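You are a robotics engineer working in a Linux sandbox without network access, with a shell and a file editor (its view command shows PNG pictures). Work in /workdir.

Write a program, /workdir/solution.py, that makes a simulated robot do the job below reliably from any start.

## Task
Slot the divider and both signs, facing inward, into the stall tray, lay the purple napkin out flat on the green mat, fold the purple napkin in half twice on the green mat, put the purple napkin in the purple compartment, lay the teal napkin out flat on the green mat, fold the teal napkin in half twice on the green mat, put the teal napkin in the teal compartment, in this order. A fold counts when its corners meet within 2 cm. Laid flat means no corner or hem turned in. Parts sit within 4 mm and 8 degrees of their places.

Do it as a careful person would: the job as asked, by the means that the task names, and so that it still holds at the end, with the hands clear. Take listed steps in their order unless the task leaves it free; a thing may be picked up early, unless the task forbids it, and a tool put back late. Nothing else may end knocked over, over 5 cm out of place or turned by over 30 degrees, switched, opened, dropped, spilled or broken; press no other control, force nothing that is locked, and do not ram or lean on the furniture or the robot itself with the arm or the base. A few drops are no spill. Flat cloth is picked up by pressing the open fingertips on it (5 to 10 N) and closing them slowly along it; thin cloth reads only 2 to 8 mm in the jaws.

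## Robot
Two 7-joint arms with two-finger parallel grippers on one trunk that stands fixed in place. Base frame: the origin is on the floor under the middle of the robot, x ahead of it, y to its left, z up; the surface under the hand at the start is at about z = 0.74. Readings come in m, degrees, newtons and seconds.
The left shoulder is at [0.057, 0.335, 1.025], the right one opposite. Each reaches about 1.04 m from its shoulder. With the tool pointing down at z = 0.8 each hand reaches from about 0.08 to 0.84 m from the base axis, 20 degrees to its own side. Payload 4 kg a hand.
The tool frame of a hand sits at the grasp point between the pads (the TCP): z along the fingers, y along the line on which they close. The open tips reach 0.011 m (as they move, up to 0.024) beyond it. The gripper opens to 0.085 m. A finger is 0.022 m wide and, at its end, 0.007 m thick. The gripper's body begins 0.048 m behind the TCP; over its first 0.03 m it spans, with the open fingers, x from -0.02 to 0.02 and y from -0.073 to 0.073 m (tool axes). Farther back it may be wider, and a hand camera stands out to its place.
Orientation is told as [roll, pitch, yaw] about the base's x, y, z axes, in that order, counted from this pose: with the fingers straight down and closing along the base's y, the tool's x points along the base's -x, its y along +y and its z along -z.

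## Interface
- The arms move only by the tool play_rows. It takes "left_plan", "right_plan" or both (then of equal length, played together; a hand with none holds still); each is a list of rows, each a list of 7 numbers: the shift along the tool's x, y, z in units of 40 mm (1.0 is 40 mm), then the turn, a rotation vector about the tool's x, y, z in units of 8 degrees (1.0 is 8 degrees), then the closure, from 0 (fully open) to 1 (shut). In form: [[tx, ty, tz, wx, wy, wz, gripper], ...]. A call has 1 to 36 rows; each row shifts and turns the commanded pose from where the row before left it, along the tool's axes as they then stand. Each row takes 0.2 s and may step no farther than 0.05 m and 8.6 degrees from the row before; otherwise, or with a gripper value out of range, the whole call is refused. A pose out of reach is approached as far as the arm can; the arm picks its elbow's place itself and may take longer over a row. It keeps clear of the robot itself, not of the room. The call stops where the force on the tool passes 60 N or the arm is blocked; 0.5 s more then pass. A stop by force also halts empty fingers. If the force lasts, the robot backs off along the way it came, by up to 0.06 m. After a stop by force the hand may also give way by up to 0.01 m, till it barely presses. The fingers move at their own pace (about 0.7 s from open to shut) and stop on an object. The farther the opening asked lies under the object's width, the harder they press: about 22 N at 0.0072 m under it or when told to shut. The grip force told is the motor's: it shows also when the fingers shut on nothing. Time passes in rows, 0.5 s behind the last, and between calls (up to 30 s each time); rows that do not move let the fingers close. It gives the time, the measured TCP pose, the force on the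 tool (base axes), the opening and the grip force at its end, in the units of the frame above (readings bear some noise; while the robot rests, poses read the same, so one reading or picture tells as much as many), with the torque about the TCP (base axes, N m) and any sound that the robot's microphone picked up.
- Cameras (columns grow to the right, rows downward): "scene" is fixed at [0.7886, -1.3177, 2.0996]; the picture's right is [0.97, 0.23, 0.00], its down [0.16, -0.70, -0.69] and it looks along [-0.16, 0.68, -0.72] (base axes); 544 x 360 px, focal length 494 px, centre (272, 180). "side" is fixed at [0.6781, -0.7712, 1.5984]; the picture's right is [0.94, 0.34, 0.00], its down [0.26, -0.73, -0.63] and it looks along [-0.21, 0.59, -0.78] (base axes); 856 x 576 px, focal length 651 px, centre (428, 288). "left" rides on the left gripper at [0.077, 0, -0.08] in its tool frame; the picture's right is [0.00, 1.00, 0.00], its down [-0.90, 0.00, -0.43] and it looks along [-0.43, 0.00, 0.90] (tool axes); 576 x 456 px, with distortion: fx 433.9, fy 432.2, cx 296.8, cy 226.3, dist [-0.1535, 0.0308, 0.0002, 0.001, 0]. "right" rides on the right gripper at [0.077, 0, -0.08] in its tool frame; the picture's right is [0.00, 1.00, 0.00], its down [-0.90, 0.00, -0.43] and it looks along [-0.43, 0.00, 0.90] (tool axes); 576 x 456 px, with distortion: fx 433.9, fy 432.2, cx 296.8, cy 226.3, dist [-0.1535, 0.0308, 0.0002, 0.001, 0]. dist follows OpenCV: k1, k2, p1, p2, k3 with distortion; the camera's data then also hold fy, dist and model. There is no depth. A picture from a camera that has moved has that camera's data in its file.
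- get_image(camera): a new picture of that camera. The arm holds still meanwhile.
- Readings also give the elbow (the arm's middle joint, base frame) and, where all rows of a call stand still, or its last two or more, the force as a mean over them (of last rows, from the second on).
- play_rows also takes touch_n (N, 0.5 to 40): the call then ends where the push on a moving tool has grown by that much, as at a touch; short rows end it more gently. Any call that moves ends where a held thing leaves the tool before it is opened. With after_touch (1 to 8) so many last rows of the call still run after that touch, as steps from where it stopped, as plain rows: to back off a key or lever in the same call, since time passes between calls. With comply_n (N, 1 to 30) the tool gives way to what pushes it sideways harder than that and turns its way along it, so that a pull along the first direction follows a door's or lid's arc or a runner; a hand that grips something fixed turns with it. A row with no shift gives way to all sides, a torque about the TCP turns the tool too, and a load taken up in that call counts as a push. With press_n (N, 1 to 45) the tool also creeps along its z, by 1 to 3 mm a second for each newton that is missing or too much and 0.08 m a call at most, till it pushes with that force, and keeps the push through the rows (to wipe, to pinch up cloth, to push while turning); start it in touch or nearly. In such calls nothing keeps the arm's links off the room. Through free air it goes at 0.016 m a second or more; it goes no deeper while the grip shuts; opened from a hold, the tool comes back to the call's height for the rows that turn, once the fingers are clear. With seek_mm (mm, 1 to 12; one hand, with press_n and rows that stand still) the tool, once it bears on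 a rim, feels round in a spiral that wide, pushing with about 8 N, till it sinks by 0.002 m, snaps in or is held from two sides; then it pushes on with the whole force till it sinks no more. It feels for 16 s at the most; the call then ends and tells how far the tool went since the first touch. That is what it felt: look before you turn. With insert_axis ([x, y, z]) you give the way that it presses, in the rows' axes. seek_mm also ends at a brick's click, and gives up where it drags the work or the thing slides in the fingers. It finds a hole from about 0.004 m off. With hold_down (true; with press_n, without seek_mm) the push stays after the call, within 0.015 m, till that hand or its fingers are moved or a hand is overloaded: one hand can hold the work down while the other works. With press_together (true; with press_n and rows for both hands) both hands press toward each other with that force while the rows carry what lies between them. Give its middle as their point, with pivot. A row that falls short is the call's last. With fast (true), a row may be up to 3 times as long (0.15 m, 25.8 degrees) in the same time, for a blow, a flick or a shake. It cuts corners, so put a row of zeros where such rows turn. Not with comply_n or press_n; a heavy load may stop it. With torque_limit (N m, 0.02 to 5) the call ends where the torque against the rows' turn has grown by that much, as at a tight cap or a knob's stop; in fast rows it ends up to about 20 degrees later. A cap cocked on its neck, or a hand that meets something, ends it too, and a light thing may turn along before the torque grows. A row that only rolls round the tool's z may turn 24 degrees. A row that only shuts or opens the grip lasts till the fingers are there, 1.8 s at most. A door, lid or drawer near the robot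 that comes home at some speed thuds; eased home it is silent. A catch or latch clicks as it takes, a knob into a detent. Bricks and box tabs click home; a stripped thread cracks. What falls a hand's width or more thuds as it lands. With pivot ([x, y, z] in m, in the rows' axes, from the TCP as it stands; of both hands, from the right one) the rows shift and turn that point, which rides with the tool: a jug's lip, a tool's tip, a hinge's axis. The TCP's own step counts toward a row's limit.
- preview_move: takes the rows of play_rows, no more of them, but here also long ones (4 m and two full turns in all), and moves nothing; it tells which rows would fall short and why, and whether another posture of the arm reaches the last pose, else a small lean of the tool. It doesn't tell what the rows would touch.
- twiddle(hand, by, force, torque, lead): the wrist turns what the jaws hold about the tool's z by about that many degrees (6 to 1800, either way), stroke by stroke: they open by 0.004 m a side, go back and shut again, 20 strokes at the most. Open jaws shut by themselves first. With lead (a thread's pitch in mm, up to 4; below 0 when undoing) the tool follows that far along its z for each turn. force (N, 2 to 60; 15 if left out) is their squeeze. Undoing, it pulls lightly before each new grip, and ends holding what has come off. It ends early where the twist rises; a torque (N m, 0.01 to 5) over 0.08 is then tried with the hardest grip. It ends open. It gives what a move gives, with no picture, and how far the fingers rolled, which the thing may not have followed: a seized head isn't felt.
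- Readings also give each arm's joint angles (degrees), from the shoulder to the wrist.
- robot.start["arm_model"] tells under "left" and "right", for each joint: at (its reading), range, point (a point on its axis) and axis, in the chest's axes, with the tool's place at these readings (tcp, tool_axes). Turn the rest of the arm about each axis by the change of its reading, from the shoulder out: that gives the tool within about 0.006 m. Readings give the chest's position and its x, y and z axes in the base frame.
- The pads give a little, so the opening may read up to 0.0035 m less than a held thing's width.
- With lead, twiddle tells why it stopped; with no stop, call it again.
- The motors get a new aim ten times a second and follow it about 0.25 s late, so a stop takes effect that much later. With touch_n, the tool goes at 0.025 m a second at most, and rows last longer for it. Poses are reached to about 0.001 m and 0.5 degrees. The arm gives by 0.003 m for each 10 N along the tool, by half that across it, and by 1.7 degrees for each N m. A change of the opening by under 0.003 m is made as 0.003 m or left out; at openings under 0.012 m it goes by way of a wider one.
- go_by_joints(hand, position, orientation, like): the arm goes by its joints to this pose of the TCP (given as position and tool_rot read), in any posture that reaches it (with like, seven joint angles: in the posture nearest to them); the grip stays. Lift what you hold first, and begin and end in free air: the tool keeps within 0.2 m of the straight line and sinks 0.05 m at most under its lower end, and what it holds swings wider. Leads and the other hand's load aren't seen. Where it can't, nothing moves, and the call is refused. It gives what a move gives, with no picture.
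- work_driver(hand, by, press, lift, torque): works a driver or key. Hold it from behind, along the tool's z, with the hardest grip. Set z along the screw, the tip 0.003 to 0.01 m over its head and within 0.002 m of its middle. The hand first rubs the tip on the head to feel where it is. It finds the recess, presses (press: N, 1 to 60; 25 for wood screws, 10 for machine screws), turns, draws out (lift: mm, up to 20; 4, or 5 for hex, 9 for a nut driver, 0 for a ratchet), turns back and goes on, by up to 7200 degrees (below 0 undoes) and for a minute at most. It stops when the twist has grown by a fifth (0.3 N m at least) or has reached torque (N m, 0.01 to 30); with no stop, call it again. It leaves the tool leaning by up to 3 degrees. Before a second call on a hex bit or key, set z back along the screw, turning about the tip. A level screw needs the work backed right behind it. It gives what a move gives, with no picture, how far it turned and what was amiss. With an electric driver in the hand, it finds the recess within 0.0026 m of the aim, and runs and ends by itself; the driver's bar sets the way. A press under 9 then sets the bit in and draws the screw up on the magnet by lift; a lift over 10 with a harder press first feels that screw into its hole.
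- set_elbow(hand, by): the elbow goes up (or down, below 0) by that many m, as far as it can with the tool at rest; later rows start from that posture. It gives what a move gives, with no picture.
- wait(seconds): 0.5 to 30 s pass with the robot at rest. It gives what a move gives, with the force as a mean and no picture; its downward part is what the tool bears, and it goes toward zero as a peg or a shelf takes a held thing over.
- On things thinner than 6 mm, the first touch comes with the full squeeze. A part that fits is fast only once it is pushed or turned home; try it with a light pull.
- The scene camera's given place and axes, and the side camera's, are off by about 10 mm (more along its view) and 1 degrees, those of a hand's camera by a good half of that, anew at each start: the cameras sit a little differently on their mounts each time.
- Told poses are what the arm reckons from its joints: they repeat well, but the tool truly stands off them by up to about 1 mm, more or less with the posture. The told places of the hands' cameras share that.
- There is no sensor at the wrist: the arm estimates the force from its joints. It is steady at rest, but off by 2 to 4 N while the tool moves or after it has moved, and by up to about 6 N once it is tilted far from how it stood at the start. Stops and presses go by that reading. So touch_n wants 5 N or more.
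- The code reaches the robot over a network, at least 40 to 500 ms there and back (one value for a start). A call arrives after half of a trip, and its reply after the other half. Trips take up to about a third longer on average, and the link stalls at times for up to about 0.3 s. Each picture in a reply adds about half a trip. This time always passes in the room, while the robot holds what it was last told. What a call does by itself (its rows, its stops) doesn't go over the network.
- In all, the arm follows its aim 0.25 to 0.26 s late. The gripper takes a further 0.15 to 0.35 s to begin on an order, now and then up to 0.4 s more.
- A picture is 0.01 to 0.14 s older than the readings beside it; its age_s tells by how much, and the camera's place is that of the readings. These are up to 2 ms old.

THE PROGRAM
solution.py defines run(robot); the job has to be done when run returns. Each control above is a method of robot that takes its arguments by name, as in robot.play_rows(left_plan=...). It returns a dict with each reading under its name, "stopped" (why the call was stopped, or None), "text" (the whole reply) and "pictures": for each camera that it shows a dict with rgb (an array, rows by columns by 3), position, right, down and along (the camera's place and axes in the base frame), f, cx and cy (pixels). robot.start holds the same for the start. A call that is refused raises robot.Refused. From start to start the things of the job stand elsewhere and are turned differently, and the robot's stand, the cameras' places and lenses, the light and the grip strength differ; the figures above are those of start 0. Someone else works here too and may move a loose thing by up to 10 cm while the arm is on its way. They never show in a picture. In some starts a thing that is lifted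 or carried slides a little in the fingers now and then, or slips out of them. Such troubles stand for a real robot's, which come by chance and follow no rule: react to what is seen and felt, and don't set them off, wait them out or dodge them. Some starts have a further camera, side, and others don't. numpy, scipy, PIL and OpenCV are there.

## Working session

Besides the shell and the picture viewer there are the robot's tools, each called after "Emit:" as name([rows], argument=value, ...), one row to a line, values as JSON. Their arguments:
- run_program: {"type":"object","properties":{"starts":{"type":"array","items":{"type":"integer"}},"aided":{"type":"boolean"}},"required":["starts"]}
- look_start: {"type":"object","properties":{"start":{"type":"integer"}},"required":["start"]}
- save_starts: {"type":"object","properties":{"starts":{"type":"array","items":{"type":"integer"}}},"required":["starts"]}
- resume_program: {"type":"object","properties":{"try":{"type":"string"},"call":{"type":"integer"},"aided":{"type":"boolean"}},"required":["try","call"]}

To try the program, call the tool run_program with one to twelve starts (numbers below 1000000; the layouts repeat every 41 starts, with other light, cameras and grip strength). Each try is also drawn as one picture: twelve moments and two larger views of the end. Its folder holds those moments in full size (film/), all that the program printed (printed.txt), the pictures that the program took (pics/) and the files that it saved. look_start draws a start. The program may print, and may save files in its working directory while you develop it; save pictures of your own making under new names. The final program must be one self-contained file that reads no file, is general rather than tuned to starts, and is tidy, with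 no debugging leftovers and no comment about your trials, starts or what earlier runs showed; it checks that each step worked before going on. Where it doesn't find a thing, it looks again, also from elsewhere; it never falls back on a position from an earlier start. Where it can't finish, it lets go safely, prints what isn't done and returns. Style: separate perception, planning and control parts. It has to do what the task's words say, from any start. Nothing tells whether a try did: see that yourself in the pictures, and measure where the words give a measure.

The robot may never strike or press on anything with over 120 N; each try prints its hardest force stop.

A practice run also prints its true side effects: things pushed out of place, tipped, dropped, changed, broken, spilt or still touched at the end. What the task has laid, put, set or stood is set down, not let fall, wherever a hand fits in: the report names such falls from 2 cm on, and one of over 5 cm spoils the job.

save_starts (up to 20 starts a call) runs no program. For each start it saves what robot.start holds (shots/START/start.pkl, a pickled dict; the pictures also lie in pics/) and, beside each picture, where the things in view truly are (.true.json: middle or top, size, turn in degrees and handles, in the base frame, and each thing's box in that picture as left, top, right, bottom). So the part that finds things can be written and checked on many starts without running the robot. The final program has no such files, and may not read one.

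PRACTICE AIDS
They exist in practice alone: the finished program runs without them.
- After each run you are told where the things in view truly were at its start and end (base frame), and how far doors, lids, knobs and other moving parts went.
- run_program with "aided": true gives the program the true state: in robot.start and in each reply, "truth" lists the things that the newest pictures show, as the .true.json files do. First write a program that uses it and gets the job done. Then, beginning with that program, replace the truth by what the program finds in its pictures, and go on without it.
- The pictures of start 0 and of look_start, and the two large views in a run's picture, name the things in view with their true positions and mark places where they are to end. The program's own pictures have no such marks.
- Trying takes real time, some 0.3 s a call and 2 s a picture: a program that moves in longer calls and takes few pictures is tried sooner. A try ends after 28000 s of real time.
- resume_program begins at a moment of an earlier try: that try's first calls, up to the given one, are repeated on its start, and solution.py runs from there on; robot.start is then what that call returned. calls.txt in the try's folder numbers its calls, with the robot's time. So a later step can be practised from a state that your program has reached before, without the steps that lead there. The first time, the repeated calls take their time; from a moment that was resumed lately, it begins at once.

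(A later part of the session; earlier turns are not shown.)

```bash
cd /workdir && cat src/b_see.py
```

```text
# ======================================================================================
# Perception
# ======================================================================================

# Weights on log(R, G, B) that tell a surface from what lies around it.
GREENER = np.array([-1.0, 1.0, 0.0])
REDDER = np.array([1.0, 0.0, 0.0])
BLUER = np.array([-1.0, 0.0, 1.0])
MORE_PURPLE = np.array([0.0, -1.0, 1.0])
LESS_GREEN = np.array([1.0, -2.0, 1.0])
BRIGHTER = np.ones(3) / 3
DARK_LEVEL = 15.0


class Picture:
    """One picture with the camera's projection, corrected by the camera's true seat on its mount.

    A hand's camera is placed from that hand's `tcp`, so that what it sees agrees with how the hand is steered.
    """

    def __init__(self, data, mount=np.zeros(6), cast=np.zeros(3), tcp=None):
        self.rgb = np.asarray(data["rgb"], np.float32)
        self.log = (np.log(self.rgb + DARK_LEVEL) - cast).astype(np.float32)
        self.told_axes = np.array([data["right"], data["down"], data["along"]], float).T
        self.told_place = np.array(data["position"] if tcp is None else tcp + self.told_axes @ (CAMERA_PLACE @ CAMERA_AXES))
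        self.focal = np.array([data["f"], data.get("fy", data["f"])], float)
        self.centre = np.array([data["cx"], data["cy"]], float)
        self.distortion = np.array(data.get("dist", np.zeros(5)), float)
        self.clear = np.ones(self.rgb.shape[:2], np.uint8)
        self.set_mount(mount)
        if tcp is not None:
            self._hide_fingers()

    def set_mount(self, mount):
        self.place = self.told_place + self.told_axes @ mount[:3]
        self.axes = self.told_axes @ Rotation.from_rotvec(mount[3:]).as_matrix()

    def _hide_fingers(self):
        """Leave out the dark shapes that reach in from the lower border of a hand's picture."""
        value = cv2.GaussianBlur(self.rgb, (0, 0), 1.5).max(axis=2)
        half = len(value) // 2
        dark = (value < 0.42 * np.median(value[:half])).astype(np.uint8)
        dark[:half] = 0
        dark = cv2.morphologyEx(dark, cv2.MORPH_OPEN, np.ones((7, 7), np.uint8))
        _, labels = cv2.connectedComponents(dark)
        fingers = np.isin(labels, labels[-1][labels[-1] > 0]).astype(np.uint8)
        self.clear = 1 - cv2.dilate(fingers, np.ones((45, 71), np.uint8))

    def hide(self, points, margin=15):
        """Leave out what a body with these corners covers."""
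        hull = cv2.convexHull(self.project(points).astype(np.int32))
        cv2.fillConvexPoly(self.clear, hull, 0)
        cv2.polylines(self.clear, [hull], True, 0, 2 * margin)

    def from_tool(self, points):
        """Base-frame places of points that are given in the tool frame of this camera's hand."""
        return (points - CAMERA_PLACE) @ CAMERA_AXES @ self.told_axes.T + self.told_place

    def project(self, points):
        seen = (points - self.place) @ self.axes
        depth = np.maximum(seen[..., 2], 1e-3)
        x, y = seen[..., 0] / depth, seen[..., 1] / depth
        r2 = np.minimum(x * x + y * y, 1.5)
        k1, k2, p1, p2, k3 = self.distortion
        gain = 1 + r2 * (k1 + r2 * (k2 + r2 * k3))
        bent = np.stack([x * gain + 2 * p1 * x * y + p2 * (r2 + 2 * x * x),
                         y * gain + p1 * (r2 + 2 * y * y) + 2 * p2 * x * y], axis=-1)
        return bent * self.focal + self.centre

    def read(self, pixels, with_fingers=False):
        """Log colours at a grid of pixels, and where they are to be trusted."""
        u, v = pixels[..., 0].astype(np.float32), pixels[..., 1].astype(np.float32)
        clear = np.ones_like(self.clear) if with_fingers else self.clear
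        seen = cv2.remap(clear[:-1, :-1], u - 0.5, v - 0.5, cv2.INTER_NEAREST) > 0
        return cv2.remap(self.log, u, v, cv2.INTER_LINEAR, borderMode=cv2.BORDER_REPLICATE), seen


class TopView:
    """A picture redrawn as a map of a level plane: rows run along the place's x, columns along its y."""

    def __init__(self, picture, place, size, cell, z=TABLE):
        self.place, self.cell = place, cell
        self.xs, self.ys = (np.arange(-round(s / 2 / cell), round(s / 2 / cell) + 1) * cell for s in size)
        x, y = np.meshgrid(self.xs, self.ys, indexing="ij")
        self.points = place.to_base(np.stack([x, y, np.full_like(x, z)], axis=-1))
        self.log, self.seen = picture.read(picture.project(self.points))

    def tints(self):
        """Green over red, blue over green, and brightness."""
        log = cv2.GaussianBlur(self.log, (0, 0), 1.0)
        return log @ GREENER, log @ MORE_PURPLE, log @ BRIGHTER

    def best_match(self, patches, yaws, rim=0.02):
        """Best place and its score (up to 1) for rectangles, each given as (mask, x offset, size)."""
        reach = max(abs(offset) + np.hypot(*size) / 2 for _, offset, size in patches) + 2 * rim
        steps = np.arange(-int(reach / self.cell), int(reach / self.cell) + 1) * self.cell
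        grid = np.stack(np.meshgrid(steps, steps, indexing="ij"), axis=-1)
        best = (-np.inf, None)
        for yaw in yaws:
            own = grid @ turn_about_z(yaw)[:2, :2]
            score = 0
            for mask, offset, size in patches:
                beyond = np.max(np.abs(own - [offset, 0]) - np.array(size) / 2, axis=-1)
                inside = np.clip(0.5 - beyond / self.cell, 0, 1)
                around = (beyond < rim) * (1 - inside)
                kernel = (inside / inside.sum() - 0.5 * around / around.sum()).astype(np.float32)
                field = np.where(self.seen, mask, 0.4).astype(np.float32)
                score = score + cv2.filter2D(field, -1, kernel, borderType=cv2.BORDER_CONSTANT) / len(patches)
            i, j = np.unravel_index(np.argmax(score), score.shape)
            if score[i, j] > best[0]:
                best = (float(score[i, j]), Place(*self.points[i, j, :2], self.place.yaw + yaw))
        return best[1], best[0]


@dataclass
class Marks:
    """Points on the edges or drawn lines of a thing, in its own frame."""
    points: np.ndarray
    along: np.ndarray
    outward: np.ndarray
    weights: np.ndarray

    @staticmethod
    def line(start, end, outward, weights, spacing=0.008):
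        start, end = np.array(start, float), np.array(end, float)
        length = np.linalg.norm(end - start)
        points = np.linspace(start, end, int(length / spacing) + 2)
        return Marks(points, *(np.tile(v, (len(points), 1)) for v in ((end - start) / length, outward, weights)))

    @staticmethod
    def outline(size, z, weights, x=0.0, margin=0.008, spacing=0.008):
        sides = []
        for outward, along, depth, length in ((X, Y, *size), (-X, Y, *size), (Y, X, *size[::-1]), (-Y, X, *size[::-1])):
            middle, half = np.array([x, 0, z]) + outward * depth / 2, along * (length / 2 - margin)
            sides.append(Marks.line(middle - half, middle + half, outward, weights, spacing))
        return Marks.join(sides)

    @staticmethod
    def join(parts):
        return Marks(*(np.concatenate([getattr(p, name) for p in parts])
                       for name in ("points", "along", "outward", "weights")))

    def only(self, keep):
        return Marks(self.points[keep], self.along[keep], self.outward[keep], self.weights[keep])


@dataclass
class Sighting:
    """Where marks were found in a picture, and the direction across them there."""
    picture: Picture
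    marks: Marks
    pixels: np.ndarray
    across: np.ndarray
    scale: np.ndarray

    def misfit(self, to_base):
        """Pixels by which the marks, so placed, lie outside of where they were found."""
        return np.sum((self.picture.project(to_base(self.marks.points)) - self.pixels) * self.across, axis=1)


def sight(picture, marks, to_base, reach, least=0.2, drawn=False, smear=3, with_fingers=False):
    """Search across each mark for the strongest colour step, or for a bright drawn line."""
    pixels = picture.project(to_base(marks.points))
    along = picture.project(to_base(marks.points + 0.001 * marks.along)) - pixels
    along /= np.linalg.norm(along, axis=1, keepdims=True) + 1e-9
    across = along[:, ::-1] * [1, -1]
    scale = np.sum((picture.project(to_base(marks.points + 0.001 * marks.outward)) - pixels) * across, axis=1) / 0.001
    across, scale = across * np.sign(scale)[:, None], np.abs(scale)
    height, width = picture.clear.shape
    keep = np.all((pixels > -40) & (pixels < [width + 40, height + 40]), axis=1) & (scale > 100)
    marks, pixels, along, across, scale = marks.only(keep), pixels[keep], along[keep], across[keep], scale[keep]
    if not keep.any():
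        return Sighting(picture, marks, pixels, across, scale)

    flank = 8
    steps = np.arange(-int(2 * reach * scale.max()) - flank - 2, int(2 * reach * scale.max()) + flank + 3) * 0.5
    line = pixels[:, None] + steps[None, :, None] * across[:, None]
    profile, seen = 0, True
    for shift in range(-smear, smear + 1):
        log, clear = picture.read(line + shift * along[:, None], with_fingers)
        profile, seen = profile + np.einsum("ijk,ik->ij", log, marks.weights) / (2 * smear + 1), seen & clear
    seen = cv2.erode(seen.astype(np.uint8), np.ones((1, 2 * flank + 1), np.uint8), borderValue=0) > 0
    seen &= np.abs(steps) <= reach * scale[:, None] + 0.5
    response = -gaussian_filter1d(profile, 2.0, axis=1, order=2 if drawn else 1, mode="nearest")
    peak = np.clip(np.argmax(np.where(seen, response, -np.inf), axis=1), flank, len(steps) - flank - 1)
    rows = np.arange(len(peak))
    before, top, after = (response[rows, peak + k] for k in (-1, 0, 1))
    inner, outer = profile[rows, peak - flank + 2], profile[rows, peak + flank - 2]
    contrast = profile[rows, peak] - np.maximum(inner, outer) if drawn else inner - outer
    found = seen[rows, peak] & (top >= before) & (top >= after) & (contrast > least)
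    offset = steps[peak] + 0.25 * (before - after) / np.minimum(before - 2 * top + after, -1e-9)
    return Sighting(picture, marks.only(found), (pixels + offset[:, None] * across)[found], across[found], scale[found])


def share_seen(picture, marks, place, reach):
    """The share of a thing's edges in view that show within reach of this place."""
    around = marks.points + marks.outward * np.array([-1, 1])[:, None, None] * (reach + 0.004)
    in_view = picture.read(picture.project(place.to_base(around)))[1].all(axis=0)
    return (len(sight(picture, marks.only(in_view), place.to_base, reach).scale) + 1) / (in_view.sum() + 1)


def still_there(picture, marks, place):
    return share_seen(picture, marks, place, 0.004) >= 0.4


def fit_place(picture, marks_at, guess, reaches, least=0.2):
    """Refine a place from edges. Gives it with the number of marks that bear it out both in x and in y."""
    place = guess
    for reach in reaches:
        marks = marks_at(place)
        found = sight(picture, marks, place.to_base, reach, least)
        start = np.array([place.x, place.y, place.yaw])

        def misfit(v):
            return np.r_[found.misfit(Place(*v).to_base), (v - start) * [30, 30, 0.05]]

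        fit = least_squares(misfit, start, loss="cauchy", f_scale=max(0.7, 250 * reach), x_scale=[0.001, 0.001, 0.5])
        place = Place(*fit.x)
    agree = np.abs(found.marks.outward[np.abs(fit.fun[:-3]) < 0.001 * found.scale]).sum(axis=0)
    return place, int(min(agree[:2]))


# ---- The mat, and the hand cameras' calibration on it --------------------------------

MAT_TINT = (0.34, -0.16)
MAT_EDGES = Marks.outline(MAT_SIZE, TABLE, BLUER)
MAT_LINES = Marks.join(
    [Marks.line([i * MAT_GRID, -0.175, TABLE], [i * MAT_GRID, 0.175, TABLE], X, BRIGHTER, 0.051) for i in range(-3, 4)]
    + [Marks.line([-0.125, j * MAT_GRID, TABLE], [0.125, j * MAT_GRID, TABLE], Y, BRIGHTER, 0.051) for j in range(-4, 5)])


def mat_mask(view, blue_cast):
    green, blue = (tint - blue_cast for tint in view.tints()[:2])
    return (green > 0.14) & (green < 0.55) & (blue < -0.02) & (blue < 0.1 - 0.4 * green)


def find_mat(picture, around, span):
    """Needs no knowledge of the camera's colour cast: it takes the cast under which the mat shows best."""
    view = TopView(picture, around, span, 0.005)
    mat, score = max((view.best_match([(mat_mask(view, cast), 0.0, MAT_SIZE)], np.arange(-20, 21, 2))
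                      for cast in (0.0, -0.07, 0.07, 0.14)), key=lambda match: match[1])
    return mat if score > 0.4 else None


def colour_cast(picture, mat):
    """What has to come off this camera's log colours for the mat to show its usual tint."""
    view = TopView(picture, mat, (0.24, 0.24), 0.004)
    green, blue, _ = view.tints()
    shown = view.seen & (green > 0.12)
    if shown.mean() < 0.1:
        return np.zeros(3)
    return np.array([MAT_TINT[0] - np.median(green[shown]), 0.0, np.median(blue[shown]) - MAT_TINT[1]])


def finger_marks(opening):
    """The outline of both open fingertips, in the tool frame."""
    tip, edge, lines = 0.0105, 0.0096, []
    for side in (-1, 1):
        pad = side * opening / 2
        lines += [Marks.line([edge, pad + side * 0.0025, tip], [edge, pad + side * 0.0045, tip], Z, -BRIGHTER, 0.0002),
                  Marks.line([-0.006, pad, tip], [0.006, pad, tip], -side * Y, -BRIGHTER, 0.002),
                  Marks.line([-edge, pad, tip - 0.02], [-edge, pad, tip - 0.005], -side * Y, -BRIGHTER, 0.002)]
    return Marks.join(lines)


def calibrate(turned, close, mat, opening):
    """A hand camera's seat on its mount, and the mat's place.

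    `turned` are pictures of the mat between which only the wrist has turned; `close` shows
    the open fingers in front of the mat.
    """
    def mat_to_base(v):
        lean = Rotation.from_rotvec([v[9], v[10], 0]).as_matrix()
        return lambda points: Place(*v[6:9]).to_base((points - TABLE * Z) @ lean.T + TABLE * Z)

    prior = np.r_[np.zeros(6), mat.x, mat.y, mat.yaw, np.zeros(2)]
    doubt = np.array([0.01] * 3 + [0.02] * 3 + [1, 1, 100] + [0.001, 0.001])
    values = prior
    for reach in (0.045, 0.02, 0.008, 0.004, 0.003, 0.002):
        on_mat = [sight(p, MAT_EDGES, mat_to_base(values), reach, 0.35) for p in turned]
        on_tool = []
        if reach < 0.005:
            on_mat += [sight(p, MAT_LINES, mat_to_base(values), reach, 0.025, drawn=True, smear=20) for p in turned]
        if reach < 0.01:
            on_tool = [sight(close, finger_marks(opening), close.from_tool, 0.004, 0.2, with_fingers=True)]

        def misfit(v):
            for picture in turned + [close]:
                picture.set_mount(v[:6])
            return np.concatenate([s.misfit(mat_to_base(v)) for s in on_mat]
                                  + [s.misfit(close.from_tool) for s in on_tool] + [(v - prior) / doubt])

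        values = least_squares(misfit, values, loss="cauchy", f_scale=max(0.6, 150 * reach),
                               x_scale=np.minimum(doubt, [0.01] * 8 + [1] * 3)).x
    agree = np.abs(misfit(values)) < 1.0
    fingers_agree = np.abs(on_tool[0].misfit(close.from_tool)) < 1.5
    if agree.sum() < max(250, 0.7 * len(agree)) or fingers_agree.sum() < 30:
< truncated lines 299-362 >
...0.002))
    return block if support >= 15 else None


# ---- The divider and the signs -------------------------------------------------------

FLOWER_HEIGHT = 0.045


def sign_offset(picture, place, foot):
    """How far along and above this foot point a sign stands, by the flower on its -x face; None if none shows."""
    y, z = np.meshgrid(np.arange(-0.03, 0.03, 0.0005), np.arange(-0.025, 0.035, 0.0005))
    face = np.stack([np.full_like(y, -0.001), y, z + FLOWER_HEIGHT], axis=-1) + foot
    log, seen = picture.read(picture.project(place.to_base(face)))
    flower = seen & (cv2.GaussianBlur(log @ MORE_PURPLE, (0, 0), 1.5) > 0.2)
    if not 400 < flower.sum() < 2000:
        return None
    return np.array([y[flower].mean(), z[flower].mean()])


def divider_rise(picture, tray):
    """How high the divider's ends stand over their places, by how much purple felt it hides from the teal side."""
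    x, top, rises = DIVIDER.seat[0] - DIVIDER.size[0] / 2, DIVIDER.seat[2] + DIVIDER.size[2], []
    for side in (-1, 1):
        marks = Marks.line([x, side * 0.02, top], [x, side * 0.065, top], Z, -MORE_PURPLE, 0.003)
        edge = sight(picture, marks, tray.to_base, 0.05, 0.3)
        if len(edge.scale) < 5:
            return None
        rises.append(-np.median(edge.misfit(tray.to_base) / edge.scale))
    beside = TopView(picture, tray.shifted(x + 0.025), (0.01, 0.1), 0.002, TRAY_FLOOR)
    return np.array(rises) if np.median(beside.tints()[0]) > DYED_TINT["teal"] else None


def end_offset(picture, part, place, side):
    """How far along y from this place a part stands on the mat, by where its end on that side shows."""
    eye = place.to_own(picture.place)
    corner = max(part.outline + part.middle + TABLE * Z, key=lambda c: side * (c - eye)[1] / (eye - c)[2])
    marks = Marks.line(corner - 0.0003 * X, corner + 0.0003 * X, side * Y, -GREENER, 0.0002)
    edge = sight(picture, marks, place.to_base, 0.015, 0.12, smear=1)
    return -side * float(np.median(edge.misfit(place.to_base) / edge.scale)) if len(edge.scale) else 0.0


def is_seated(picture, part, tray):
    offset = divider_rise(picture, tray) if part is DIVIDER else sign_offset(picture, tray, part.seat)
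    return offset is not None and np.abs(offset).max() < 0.006


# ---- A part that has fallen ----------------------------------------------------------

LAID_FLAT = np.array([-Z, Y, X])


@dataclass(frozen=True)
class Board:
    """A part's middle and axes, however it has come to lie."""
    middle: np.ndarray
    axes: np.ndarray


class Change:
    """What speaks for a pale thing having come into a line of sight, from two pictures taken at the same place.

    Where the earlier picture is hidden, the block's top is taken to have been bare.
    """

    def __init__(self, before, after, around, block):
        old, self.view = (TopView(picture, around, (0.6, 0.7), 0.001, BLOCK_TOP) for picture in (before, after))
        self.eye, compared = after.place, old.seen & self.view.seen
        gain = cv2.GaussianBlur(self.view.log - old.log, (0, 0), 1.0)
        gain -= np.median(gain[compared], axis=0)
        on_block = np.all(np.abs(block.to_own(old.points)[..., :2]) < np.array(BLOCK_SIZE) / 2 - 0.002, axis=-1)
        bare = on_block & self.view.seen & ~compared
        if (on_block & compared).any():
            gain[bare] = self.view.log[bare] - np.median(self.view.log[on_block & compared] - gain[on_block & compared], axis=0)
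        gain = np.maximum(gain.max(axis=2), gain @ BLUER - 0.05).astype(np.float32)
        paler = np.clip(2.5 * gain / np.maximum(cv2.dilate(gain, disc(3)), 0.17) - 1, 0, 1)
        green, blue, _ = self.view.tints()
        dyed = (green > 0.1) | (blue > 0.1) | brown_mask(self.view)
        dyed = cv2.morphologyEx(dyed.astype(np.uint8), cv2.MORPH_OPEN, disc(4)) > 0
        evidence = np.where(dyed, -1.0 * self.view.seen, (1.5 * paler - 0.5) * (compared | bare))
        self.evidence = cv2.GaussianBlur(evidence.astype(np.float32), (0, 0), 1.5)

    def support(self, middles, axes, skin):
        """For boards at these places: the evidence summed over each one's silhouette, in parts of its face's area."""
        points, areas = (own @ axes.transpose(0, 2, 1) for own in skin)
        rays = middles[:, None] - self.eye + points
        stretch = (BLOCK_TOP - self.eye[2]) / rays[..., 2:]
        cells = (self.view.place.to_own(self.eye + rays * stretch)[..., :2] - [self.view.xs[0], self.view.ys[0]]) / self.view.cell
        evidence = cv2.remap(self.evidence, cells[..., ::-1].astype(np.float32), None, cv2.INTER_LINEAR)
        covered = np.abs(np.einsum("ijk,ijk->ij", rays, areas) / rays[..., 2]) * stretch[..., 0] ** 2
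        return np.sum(evidence * covered, axis=1)


def find_fallen(changes, part, count=600):
    """The board whose silhouettes best match what has changed, by a search that narrows step by step; None if none does."""
    rng, skin = np.random.default_rng(0), part.skin()

    def rate(middles, turns):
        axes = turns.as_matrix()
        sunk = np.maximum(TABLE - middles[:, 2] - (axes[:, 2] @ part.outline.T).min(axis=1), 0)
        return np.mean([change.support(middles, axes, skin) for change in changes], axis=0) - 30 * sunk

    heat = cv2.GaussianBlur(sum(np.maximum(change.evidence, 0) ** 2 for change in changes), (0, 0), 12).ravel() ** 3.0 + 1e-9
    middles = changes[0].view.points.reshape(-1, 3)[rng.choice(len(heat), count, p=heat / heat.sum())]
    middles[:, 2] += rng.uniform(-0.015, 0.03, count)
    flat = Rotation.from_rotvec(rng.normal(0, 0.5, (count, 3))) * Rotation.from_euler(
        "yz", np.c_[np.full(count, np.pi / 2), rng.uniform(0, 2 * np.pi, count)])
    upright = Rotation.from_rotvec(rng.normal(0, 0.1, (count, 3)))
    turns = Rotation.concatenate([flat[::2], upright[::2]])
    scores = rate(middles, turns)
    for step, size in enumerate(np.geomspace(1, 0.03, 200)):
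        scale = size * rng.uniform(0, 1, (count, 2)) ** 2
        new_middles = middles + rng.normal(0, 0.02, (count, 3)) * scale[:, :1]
        new_turns = Rotation.from_rotvec(rng.normal(0, 0.6, (count, 3)) * scale[:, 1:]) * turns
        pooled = np.r_[scores, rate(new_middles, new_turns)]
        keep = np.arange(count) + count * (pooled[count:] > scores)
        if step % 20 == 19:
            keep = np.resize(keep[np.argsort(-pooled[keep])[:count // 2]], count)
        middles, turns, scores = np.r_[middles, new_middles][keep], Rotation.concatenate([turns, new_turns])[keep], pooled[keep]
    best = np.argmax(scores)
    return Board(middles[best] - part.size[0] / 2 * Z, turns[best].as_matrix()) if scores[best] > 0.018 else None


def flat_marks(part):
    """The outline of a part that lies on the mat with its upper edge toward +x."""
    corners, lines = part.outline @ LAID_FLAT + (TABLE + part.size[0] / 2) * Z, []
    for start, end in zip(corners, np.roll(corners, -1, axis=0)):
        along = unit(end - start)
        lines.append(Marks.line(start + 0.003 * along, end - 0.003 * along, np.cross(Z, along), REDDER, 0.002))
    return Marks.join(lines)


def part_on_mat(picture, part, mat):
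    """The place of a part that lies flat on the mat, and whether a print shows on it; None if it is not there."""
    view = TopView(picture, mat, MAT_SIZE, 0.002)
    red = view.log @ REDDER
    pale = red > np.median(red[view.seen]) + 0.45
    steps = [(pale, (low + high - part.size[2]) / 2, (high - low, 2 * y))
             for (y, low), (_, high) in zip(part.flank[::2], part.flank[1::2])]
    rough, score = view.best_match(steps, range(0, 360, 4), rim=0.008)
    place, support = fit_place(picture, lambda _: flat_marks(part), rough, (0.006, 0.003, 0.002), 0.3)
    face = place.to_base(part.face_points(0.002) @ LAID_FLAT + TABLE * Z)
    printed = np.mean(picture.read(picture.project(face)[None])[0] @ MORE_PURPLE > 0.15) > 0.02
    return (place, printed) if score > 0.5 and support >= 20 else None


# ---- The napkins ---------------------------------------------------------------------

OPEN_CORNER = (Y - X) / np.sqrt(2)
BORDER_INSET = 0.018
CORNER_COVER = 0.44
DYED_TINT = {"purple": 0.16, "teal": 0.33}
CLOTH_WEIGHTS = {"purple": MORE_PURPLE + 0.3 * BRIGHTER, "teal": BLUER + 0.5 * BRIGHTER}


def cloth_mask(view, colour, tray):
    """Where this napkin lies outside the tray, its print included."""
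    green, blue, _ = view.tints()
    if colour == "purple":
        mask = (blue > 0.08) & (green < 0.05)
    else:
        mask = (green > 0.12) & (blue + 0.3 * green > MAT_TINT[1] + 0.3 * MAT_TINT[0] + 0.075)
    in_tray = np.all(np.abs(tray.to_own(view.points)[..., :2]) < np.array(TRAY_SIZE) / 2 + 0.01, axis=-1)
    return mask & ~in_tray & view.seen


def find_napkin(picture, colour, tray, around, span):
    view = TopView(picture, around, span, 0.004)
    napkin, score = view.best_match([(cloth_mask(view, colour, tray), 0.0, (NAPKIN, NAPKIN))], np.arange(-44, 45, 2), 0.015)
    return napkin if score > 0.5 else None


def hem_marks(colour):
    return Marks.outline((NAPKIN, NAPKIN), TABLE, CLOTH_WEIGHTS[colour], spacing=0.005)


def fit_napkin(picture, guess, colour):
    napkin, support = fit_place(picture, lambda _: hem_marks(colour), guess, (0.008, 0.005, 0.004), 0.2)
    return napkin if support >= 15 else None


def lies_flat(picture, colour, napkin):
    """Whether the hems show along the outline of the whole square."""
    return share_seen(picture, hem_marks(colour), napkin, 0.008) > 0.8


def midline_point(picture, colour, napkin, y):
    """The point halfway between the two hems, at this y of a flat napkin."""
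    middle = 0.0
    for side in (-1, 1):
        marks = Marks.line([side * NAPKIN / 2, y - 0.03, TABLE], [side * NAPKIN / 2, y + 0.015, TABLE], side * X,
                           CLOTH_WEIGHTS[colour], 0.003)
        hem = sight(picture, marks, napkin.to_base, 0.007, 0.2)
        if len(hem.scale) >= 5:
            middle -= side * np.median(hem.misfit(napkin.to_base) / hem.scale) / 2
    return napkin.at(middle, y)


def disc(radius):
    return (np.hypot(*np.mgrid[-radius:radius + 1, -radius:radius + 1]) < radius + 0.3).astype(np.uint8)


def largest_patch(mask):
    _, labels, stats, _ = cv2.connectedComponentsWithStats(mask.astype(np.uint8), connectivity=4)
    return labels == 1 + np.argmax(np.r_[stats[1:, cv2.CC_STAT_AREA], 0])


class Packet:
    """The outline of a folded napkin, measured in the frame of `place`."""

    def __init__(self, view, mask):
        mask = cv2.morphologyEx(mask.astype(np.uint8), cv2.MORPH_OPEN, np.ones((5, 5), np.uint8))
        outlines, _ = cv2.findContours(mask, cv2.RETR_EXTERNAL, cv2.CHAIN_APPROX_NONE)
        if not outlines:
            raise Trouble("the napkin is not to be seen")
        self.mask = cv2.drawContours(np.zeros_like(mask), [max(outlines, key=cv2.contourArea)], 0, 1, -1) > 0
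        self.view, self.place = view, view.place
        self.area = self.mask.sum() * view.cell ** 2
        self.whole = bool(view.seen[cv2.dilate(self.mask.astype(np.uint8), np.ones((5, 5), np.uint8)) > 0].all())
        self.middle = view.points[self.mask].mean(axis=0)

    @property
    def extent(self):
        return np.ptp(np.percentile(self.place.to_own(self.view.points[self.mask])[:, :2], (2, 98), axis=0), axis=0) / 0.96

    def span_x(self, y, half=0.012):
        """Near and far end of the cloth along the line at this y."""
        return self._span(self.mask.T, self.view.ys, self.view.xs, y, half)

    def span_y(self, x, half=0.012):
        return self._span(self.mask, self.view.xs, self.view.ys, x, half)

    def corners(self):
        """The loose corners that show: the top layer's, by its printed border, and those that stick out below it."""
        mask, grid = self.mask.astype(np.uint8), self.place.to_own(self.view.points)
        outward = grid @ OPEN_CORNER

        def tip(region):
            return grid[region][np.argsort(outward[region])[-3:]].mean(axis=0)

        corners = [tip(self.mask)]
        bright = self.view.log @ BRIGHTER
        border = cv2.morphologyEx(bright.astype(np.float32), cv2.MORPH_BLACKHAT, np.ones((7, 7), np.uint8)) > 0.1
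        inner = largest_patch(cv2.erode(mask, disc(3)) & ~cv2.dilate(border.astype(np.uint8), disc(1)))
        if inner.any() and (corners[0] - tip(inner)) @ OPEN_CORNER > 0.01:
            corners.append(tip(inner) + BORDER_INSET * OPEN_CORNER)

        cover = cv2.filter2D(cv2.GaussianBlur(mask.astype(np.float32), (0, 0), 1.0), -1, disc(6) / disc(6).sum())
        rim = self.mask & (cv2.erode(mask, disc(1)) == 0) & (outward > outward[self.mask].max() - 0.02)
        cover[~rim] = 1.0
        corners += list(grid[(cover < CORNER_COVER) & (cover == cv2.erode(cover, disc(3)))])
        return np.array(corners)

    def corner_spread(self):
        corners = self.corners()
        return float(np.linalg.norm(corners[:, None] - corners, axis=2).max())

    def _span(self, mask, lines, steps, at, half):
        rows = mask[(np.abs(lines - at) <= half) & mask.any(axis=1)]
        if not len(rows):
            raise Trouble("the napkin is not where its outline should be")
        return (float(np.median(steps[rows.argmax(axis=1)])) - self.view.cell / 2,
                float(np.median(steps[::-1][rows[:, ::-1].argmax(axis=1)])) + self.view.cell / 2)


def packet_on_mat(picture, colour, tray, around):
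    """A folded napkin, in a frame at its middle whose y runs along its long hems."""
    def outline(place):
        view = TopView(picture, place, (0.36, 0.44), 0.001, TABLE + 0.001)
        return Packet(view, cloth_mask(view, colour, tray))

    packet = outline(around)
    packet = outline(Place(*packet.middle[:2], around.yaw))
    base = 0.32 * np.ptp(packet.span_y(0.0))
    slope = (packet.span_x(-base)[0] - packet.span_x(base)[0]) / (2 * base)
    return outline(Place(*packet.middle[:2], around.yaw + np.degrees(np.arctan(slope))))


def packet_unmoved(picture, colour, tray, packet):
    view = TopView(picture, packet.place, (0.36, 0.44), 0.001, TABLE + 0.001)
    before = packet.mask & view.seen
    return np.sum(cloth_mask(view, colour, tray) & before) >= 0.8 * before.sum()


def packet_in_tray(picture, colour, tray):
    """A folded napkin on felt of its own hue, from which it differs by being paler."""
    view = TopView(picture, tray.shifted(COMPARTMENT_X[colour]), (0.184, 0.184), 0.001, TRAY_FLOOR + 0.002)
    green, blue, bright = view.tints()
    tint = blue if colour == "purple" else green
    dyed = cv2.erode((view.seen & (tint > DYED_TINT[colour])).astype(np.uint8), np.ones((5, 5), np.uint8)) > 0
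    if dyed.sum() < 0.3 * dyed.size:
        raise Trouble(f"the {colour} compartment is not to be seen")
    paleness = bright - 3 * tint
    level = np.mean(np.percentile(paleness[dyed], (12, 75)))
    pale = cv2.morphologyEx((dyed & (paleness > level)).astype(np.uint8), cv2.MORPH_OPEN, np.ones((2, 2), np.uint8))
    return Packet(view, cv2.morphologyEx(pale, cv2.MORPH_CLOSE, disc(4)))
```

```bash
cd /workdir && python cl.py 051; python cl.py 057; cat f2y.py | head -60
```

```text
 s67p w1.5,1.5 F1 3 | w2.4 G8[8] | w2.1 G22[19](-9,-10,5)(0,1,5)(1,5,5)(8,4,6) >60 G12[7]
 s67t w1.5,1.5 F1 1 | w2.1 G16[15] | w2.1 G16[16] >60 G14[8]
 s68p w1.5,2.1 F1 4 | w2.5 G7[6] | w2.1 G13[16] >60 G15[2] !stop 224 stopped in row 2 (left hand): the held thing left t
 s68t w2.5,2.1 F1 9 | w2.5 G19[13] | w2.5 G10[11]
 s69p w2.0,1.6 F1 1 | w2.4 G10[11] | w2.0 G15[14] >60 G10[8]
 s69t w1.6,1.6 F1 1 | w2.8 G11[11] | w2.0 G12[15] !stop 338 stopped in row 11 (right hand): the held thing left >60 G11[6]
 s70p w2.0,1.7 F1 5 | w2.4 G10[8] | w1.7 w2.0 G7[9]
 s70t w1.7,1.7 F1 2 | w2.4 G7[8] | w2.0 G8[8]
 s71p w2.0,1.6 F1 4 | w2.0 G10[11] | w2.0 G11[13] >60 G11[4]
 s71t w2.0,2.0 F1 1 | w2.0 G13[7] | w2.0 G13[4]
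 s72p w1.5,1.5 F1 4 | w1.9 G14[9] | w1.5 w1.5 G72[3](-30,-19,5)(-17,-17,5)(28,19,19)(19,19,18)
 s72t w1.9,1.9 F1 3 | w1.9 G13[12] | w1.5 w1.9 G14[12] >60 G16[1]
 s73p w1.6,1.6 F1 1 | w2.3 G8[9] | w2.0 G11[13] >60 G13[10]
 s73t w2.0,2.0 F1 5 | w2.3 G14[16] | w2.0 G12[13] >60 G15[1]
 s74p w2.7,1.9 F1 4 | w1.9 G10[11] | w1.5 w1.9 G32[33](-11,-11,7)(-2,-6,5)(10,13,5)(4,4,6) >60 G13[10]
 s74t w1.5,1.5 F1 1 | w2.3 G17[18] >60 G12[4] | w1.9 G20[5]
 s76p w1.6,2.0 F1 1 | w2.0 G22[23](-2,-2,1)(-3,-5,0)(-6,-3,1)(11,10,1) >60 G14[13] | w1.6 w2.0 G42[3](-12,-1,29)(23,0,7)(-9,-2,12)(0,2,22)
 s76t w1.6,2.0 F1 1 | w2.0 G26[27](-9,-7,1)(3,-1,0)(-5,-1,1)(11,9,1) >60 G19[5] | w1.6 w2.0 G18[21] >60 G14[4]
 s77p w1.5,2.1 F1 1 | w2.1 G7[4] | w1.5 w2.1 G20[20] >60 G11[7]
 s77t w2.1,1.5 F1 3 | w2.1 G10[12] | w1.5 w2.1 G16[17] >60 G13[7]
 s78p w2.7,1.9 F1 1 | w2.3 G13[14] | w1.9 G11[13] >60 G10[12]
 s78t w1.9,1.9 F1 2 | w2.3 G20[21] >60 G12[12] | w1.9 G21[22](-5,-4,12)(2,-4,5)(5,12,6)(0,-2,8) >60 G13[4]
tk=1 low=0 si=90 s80p w1.5,1.5 F1 2 | w1.9 G21[22](-11,-8,0)(8,0,0)(-1,1,0)(4,6,1) >60 G13[11] | w1.9 G35[31](-16,-15,6)(8,-3,6)(0,8,7)(8,9,5) >60 G16[18] >60 G16[17]
tk=1 low=0 si=90 s83t w2.1,1.6 F1 1 | w2.1 G12[9] | w2.1 G24[25](-5,-5,6)(-4,-3,5)(-3,0,5)(13,9,6) >60 G14[3]
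tk=1 low=0 si=90 s86p w2.1,1.5 F1 3 | w2.5 G9[3] | w2.1 G19[18] >58 G20[7]
tk=1 low=0 si=90 s89t w2.9,2.3 F1 1 | w2.3 G22[24](-9,-8,1)(3,0,0)(-2,1,1)(7,5,1) >60 G12[9] | w2.1 G21[21](-10,-6,6)(3,-3,5)(0,5,9)(7,5,6) >46 G13[9]
tk=1 low=1 si=58 s79p w1.9,1.5 F1 1 | w1.9 G12[13] | w1.9 G12[15] >60 G16[1]
tk=1 low=1 si=58 s82t w1.6,1.6 F1 1 | w2.0 G12[7] | w2.0 G17[15] !stop 224 stopped in row 3 (right hand): the held thing left  >60 !stop 226 stopped in row 1 (right hand): the held thing left  G14[4]
tk=1 low=1 si=58 s85p w1.7,1.7 F1 1 | w2.0 G10[4] | w2.0 G8[6]
tk=1 low=1 si=58 s88t w2.0,2.0 F1 1 | w2.0 G12[14] | w2.0 G19[20] >60 G14[5]
tk=1 low=1 si=85 s81p w1.6,1.9 F1 1 | w1.9 G13[12] | w1.6 G15[12] >60 G13[7]
tk=1 low=1 si=85 s84t w2.1,2.1 F1 1 | w2.1 G16[16] | w1.8 G23[23](-5,-1,6)(-7,-6,5)(0,2,6)(12,6,6) >60 G22[2](-3,0,23)(-8,-6,5)(2,6,11)(9,1,5)
tk=1 low=1 si=85 s87p w4.0,2.2 F1 1 | w2.2 G12[10] | w2.2 G6[9]
tk=1 low=1 si=85 s90t w1.6,1.6 F1 3 | w2.0 G17[18] >60 G13[7] | w2.0 G21[24](-10,-4,7)(0,-6,5)(0,7,10)(9,3,11) >44 G13[10]
tk=2 low=0 si=90 s81t w1.9,1.9 F1 2 | w1.9 G8[9] | w1.6 G16[17] >60 G14[9]
tk=2 low=0 si=90 s84p w2.1,2.1 F1 1 | w2.1 G13[15] | w2.1 G23[24](-11,-3,5)(-5,-4,5)(4,6,6)(11,1,8) >31 G19[19] >31 G18[2]
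tk=2 low=0 si=90 s87t w1.4,1.4 F1 1 | w2.2 G59[58](-18,-22,1)(-5,-19,0)(9,13,0)(14,27,8) >60 G31[29](-11,-8,0)(6,-13,0)(1,3,0)(2,17,0) >60 G24[25](-12,-9,0)(10,-8,0)(3,5,0)(-2,12,2) >60 G28[24](-13,-12,0)(13,-4,0)(2,4,0)(-4,10,2) | w2.2 G61[71](-19,-22,17)(-4,-25,6)(16,25,5)(8,21,8) >54 G56[64](-9,-13,5)(-5,-26,5)(16,25,5)(0,13,5) >60 G42[42](-5,-10,6)(0,-22,5)(7,19,5)(-1,13,5) >60 G35[30](-3,-8,8)(2,-19,5)(3,15,5)(-2,13,6) !TROUBLE the teal napkin's corners do not meet
tk=2 low=0 si=90 s90p w1.6,1.6 F1 2 | w2.0 G152[66](-43,-24,0)(-28,-20,0)(-28,17,0)(98,28,13) >60 G142[54](-36,-25,0)(-21,-19,0)(-37,14,0)(94,30,8) >60 G129[12](-30,-26,0)(-15,-18,1)(-37,5,1)(82,38,9) !TROUBLE the purple napkin does not lie folded in half | w2.9 G160[73](-52,-37,8)(-18,-14,17)(-24,31,10)(96,19,22) !stop 124 stopped in row 9 (right hand): the held thing left  >60 G137[64](-40,-28,9)(-18,-15,9)(-28,26,11)(88,17,22) >51 G143[57](-40,-29,8)(-19,-14,11)(-33,24,6)(93,19,24) >60 G138[57](-37,-30,8)(-16,-15,11)(-35,22,7)(88,24,24) !TROUBLE the purple napkin's corners do not meet
tk=2 low=1 si=58 s80t w1.9,1.9 F1 1 | w2.3 G13[14] | w1.9 G12[11] >60 G17[4]
tk=2 low=1 si=58 s83p w1.6,1.6 F1 2 | w2.1 G24[26](-7,-8,2)(-4,-6,0)(0,5,0)(11,8,1) >60 G13[4] | w1.6 G63[59](-25,-26,9)(-6,-17,5)(15,21,5)(16,21,6) >55 G49[40](-20,-16,6)(4,-18,5)(10,21,5)(6,14,8) >47 G39[35](-17,-10,6)(3,-20,5)(8,19,5)(5,11,7) >33 !stop 126 stopped in row 1 (right hand): the held thing left  G34[23](-12,-4,5)(5,-19,5)(2,14,6)(5,10,7)
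tk=2 low=1 si=58 s86t w1.5,1.5 F1 4 | w2.1 G11[12] | w2.1 G9[12] >60 G13[4]
tk=2 low=1 si=58 s89p w1.6,3.1 F1 2 | w2.1 G88[46](-39,-12,0)(-25,-8,0)(23,0,0)(42,20,4) >60 G51[68](-21,-4,1)(-13,-10,0)(13,-5,0)(22,21,0) >60 G26[29](-12,3,0)(-4,-6,1)(11,-8,0)(6,11,1) >60 G26[55](-12,1,1)(-3,-5,1)(11,-8,0)(4,11,1) !TROUBLE the purple napkin's corners do not meet | w1.6 G104[51](-38,-26,7)(-26,-27,6)(42,32,35)(21,22,32) >53 G81[53](-23,-12,6)(-24,-24,7)(35,26,27)(11,9,8) >24 G80[46](-23,-13,6)(-25,-25,7)(34,25,25)(13,12,11) G80[44](-21,-11,6)(-24,-24,8)(35,26,23)(10,8,7) !TROUBLE the purple napkin's corners do not meet
tk=2 low=1 si=85 s79t w2.3,1.9 F1 3 | w1.9 G7[6] | w1.9 G12[11]
tk=2 low=1 si=85 s82p w1.6,2.0 F1 3 | w7.4 !stop 75 stopped in row 2 (right hand): the held thing left t G127[56](-41,-11,0)(-7,-20,14)(-21,-13,1)(71,47,6) >60 G115[146](-34,-11,3)(-5,-22,10)(-23,-17,3)(62,51,1) >60 G77[94](-23,-6,1)(2,-24,1)(-16,-13,0)(36,43,0) >60 G58[73](-17,0,0)(8,-24,2)(-12,-8,0)(22,32,5) !TROUBLE the purple napkin's corners do not meet | w2.0 G101[93](-40,-17,10)(-15,-29,5)(4,20,18)(49,28,15) >60 !stop 127 stopped in row 1 (right hand): the held thing left  G81[82](-31,-13,7)(-7,-31,5)(1,15,7)(36,28,24) >55 G64[66](-25,-11,7)(2,-29,5)(0,12,5)(21,28,24) >46 G60[71](-26,-9,5)(4,-30,5)(0,11,5)(21,27,6) !TROUBLE the purple napkin's corners do not meet
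tk=2 low=1 si=85 s85t w2.0,2.0 F1 1 | w2.0 G15[8] | w2.0 G9[8]
tk=2 low=1 si=85 s88p w2.0,1.7 F1 2 | w2.0 G7[4] | w2.0 G18[14] >60 G7[4]
import sys
from f2w import rows,comp,gap
from dv import *
from multiprocessing import Pool
def one(c):
    fs=sorted(glob.glob(c['r']+'/*.pkl')); k=[i for i,f in enumerate(fs) if os.path.basename(f)[:3]==c['pic']][0]
    pre=[f for f in fs[:k] if 'pinch_packet' in f][-1]; lk=[f for f in fs[:k] if 'look_on_mat' in f][-1]
    col={'p':'purple','t':'teal'}[c['n'][-1]]; p=L(lk); t=TT(p,col+' napkin')[0]; K=np.array(t['own_corners'])
    T=[f for f in fs[:k] if 'locate_tray' in f][0]; T=TP(L(T),'stall tray')
    P=packet_on_mat(p,col,T,Place(*t['centre'][:2])); tuck,hold=middle_pinches(P)
    d=K[0]+K[3]-K[1]-K[2]; yaw=np.degrees(np.arctan2(-d[0],d[1])); N=Place(*K.mean(0)[:2],yaw)
    top=N.to_own((K[0]+K[1])/2); bot=N.to_own((K[2]+K[3])/2)
    a,b=N.to_own(tuck.start.tips)*1000,N.to_own(hold.start.tips)*1000
    return [a[0],a[1],b[0],b[1],P.place.yaw-yaw,(bot-top)[0]*1000,(bot-top)[1]*1000,t['top_z']*1000-740,N.x*1000,N.y*1000]
R=[c for c in rows]
X=np.array(Pool(12).map(one,R)); pickle.dump((R,X),open('f2y.pk','wb'))
```

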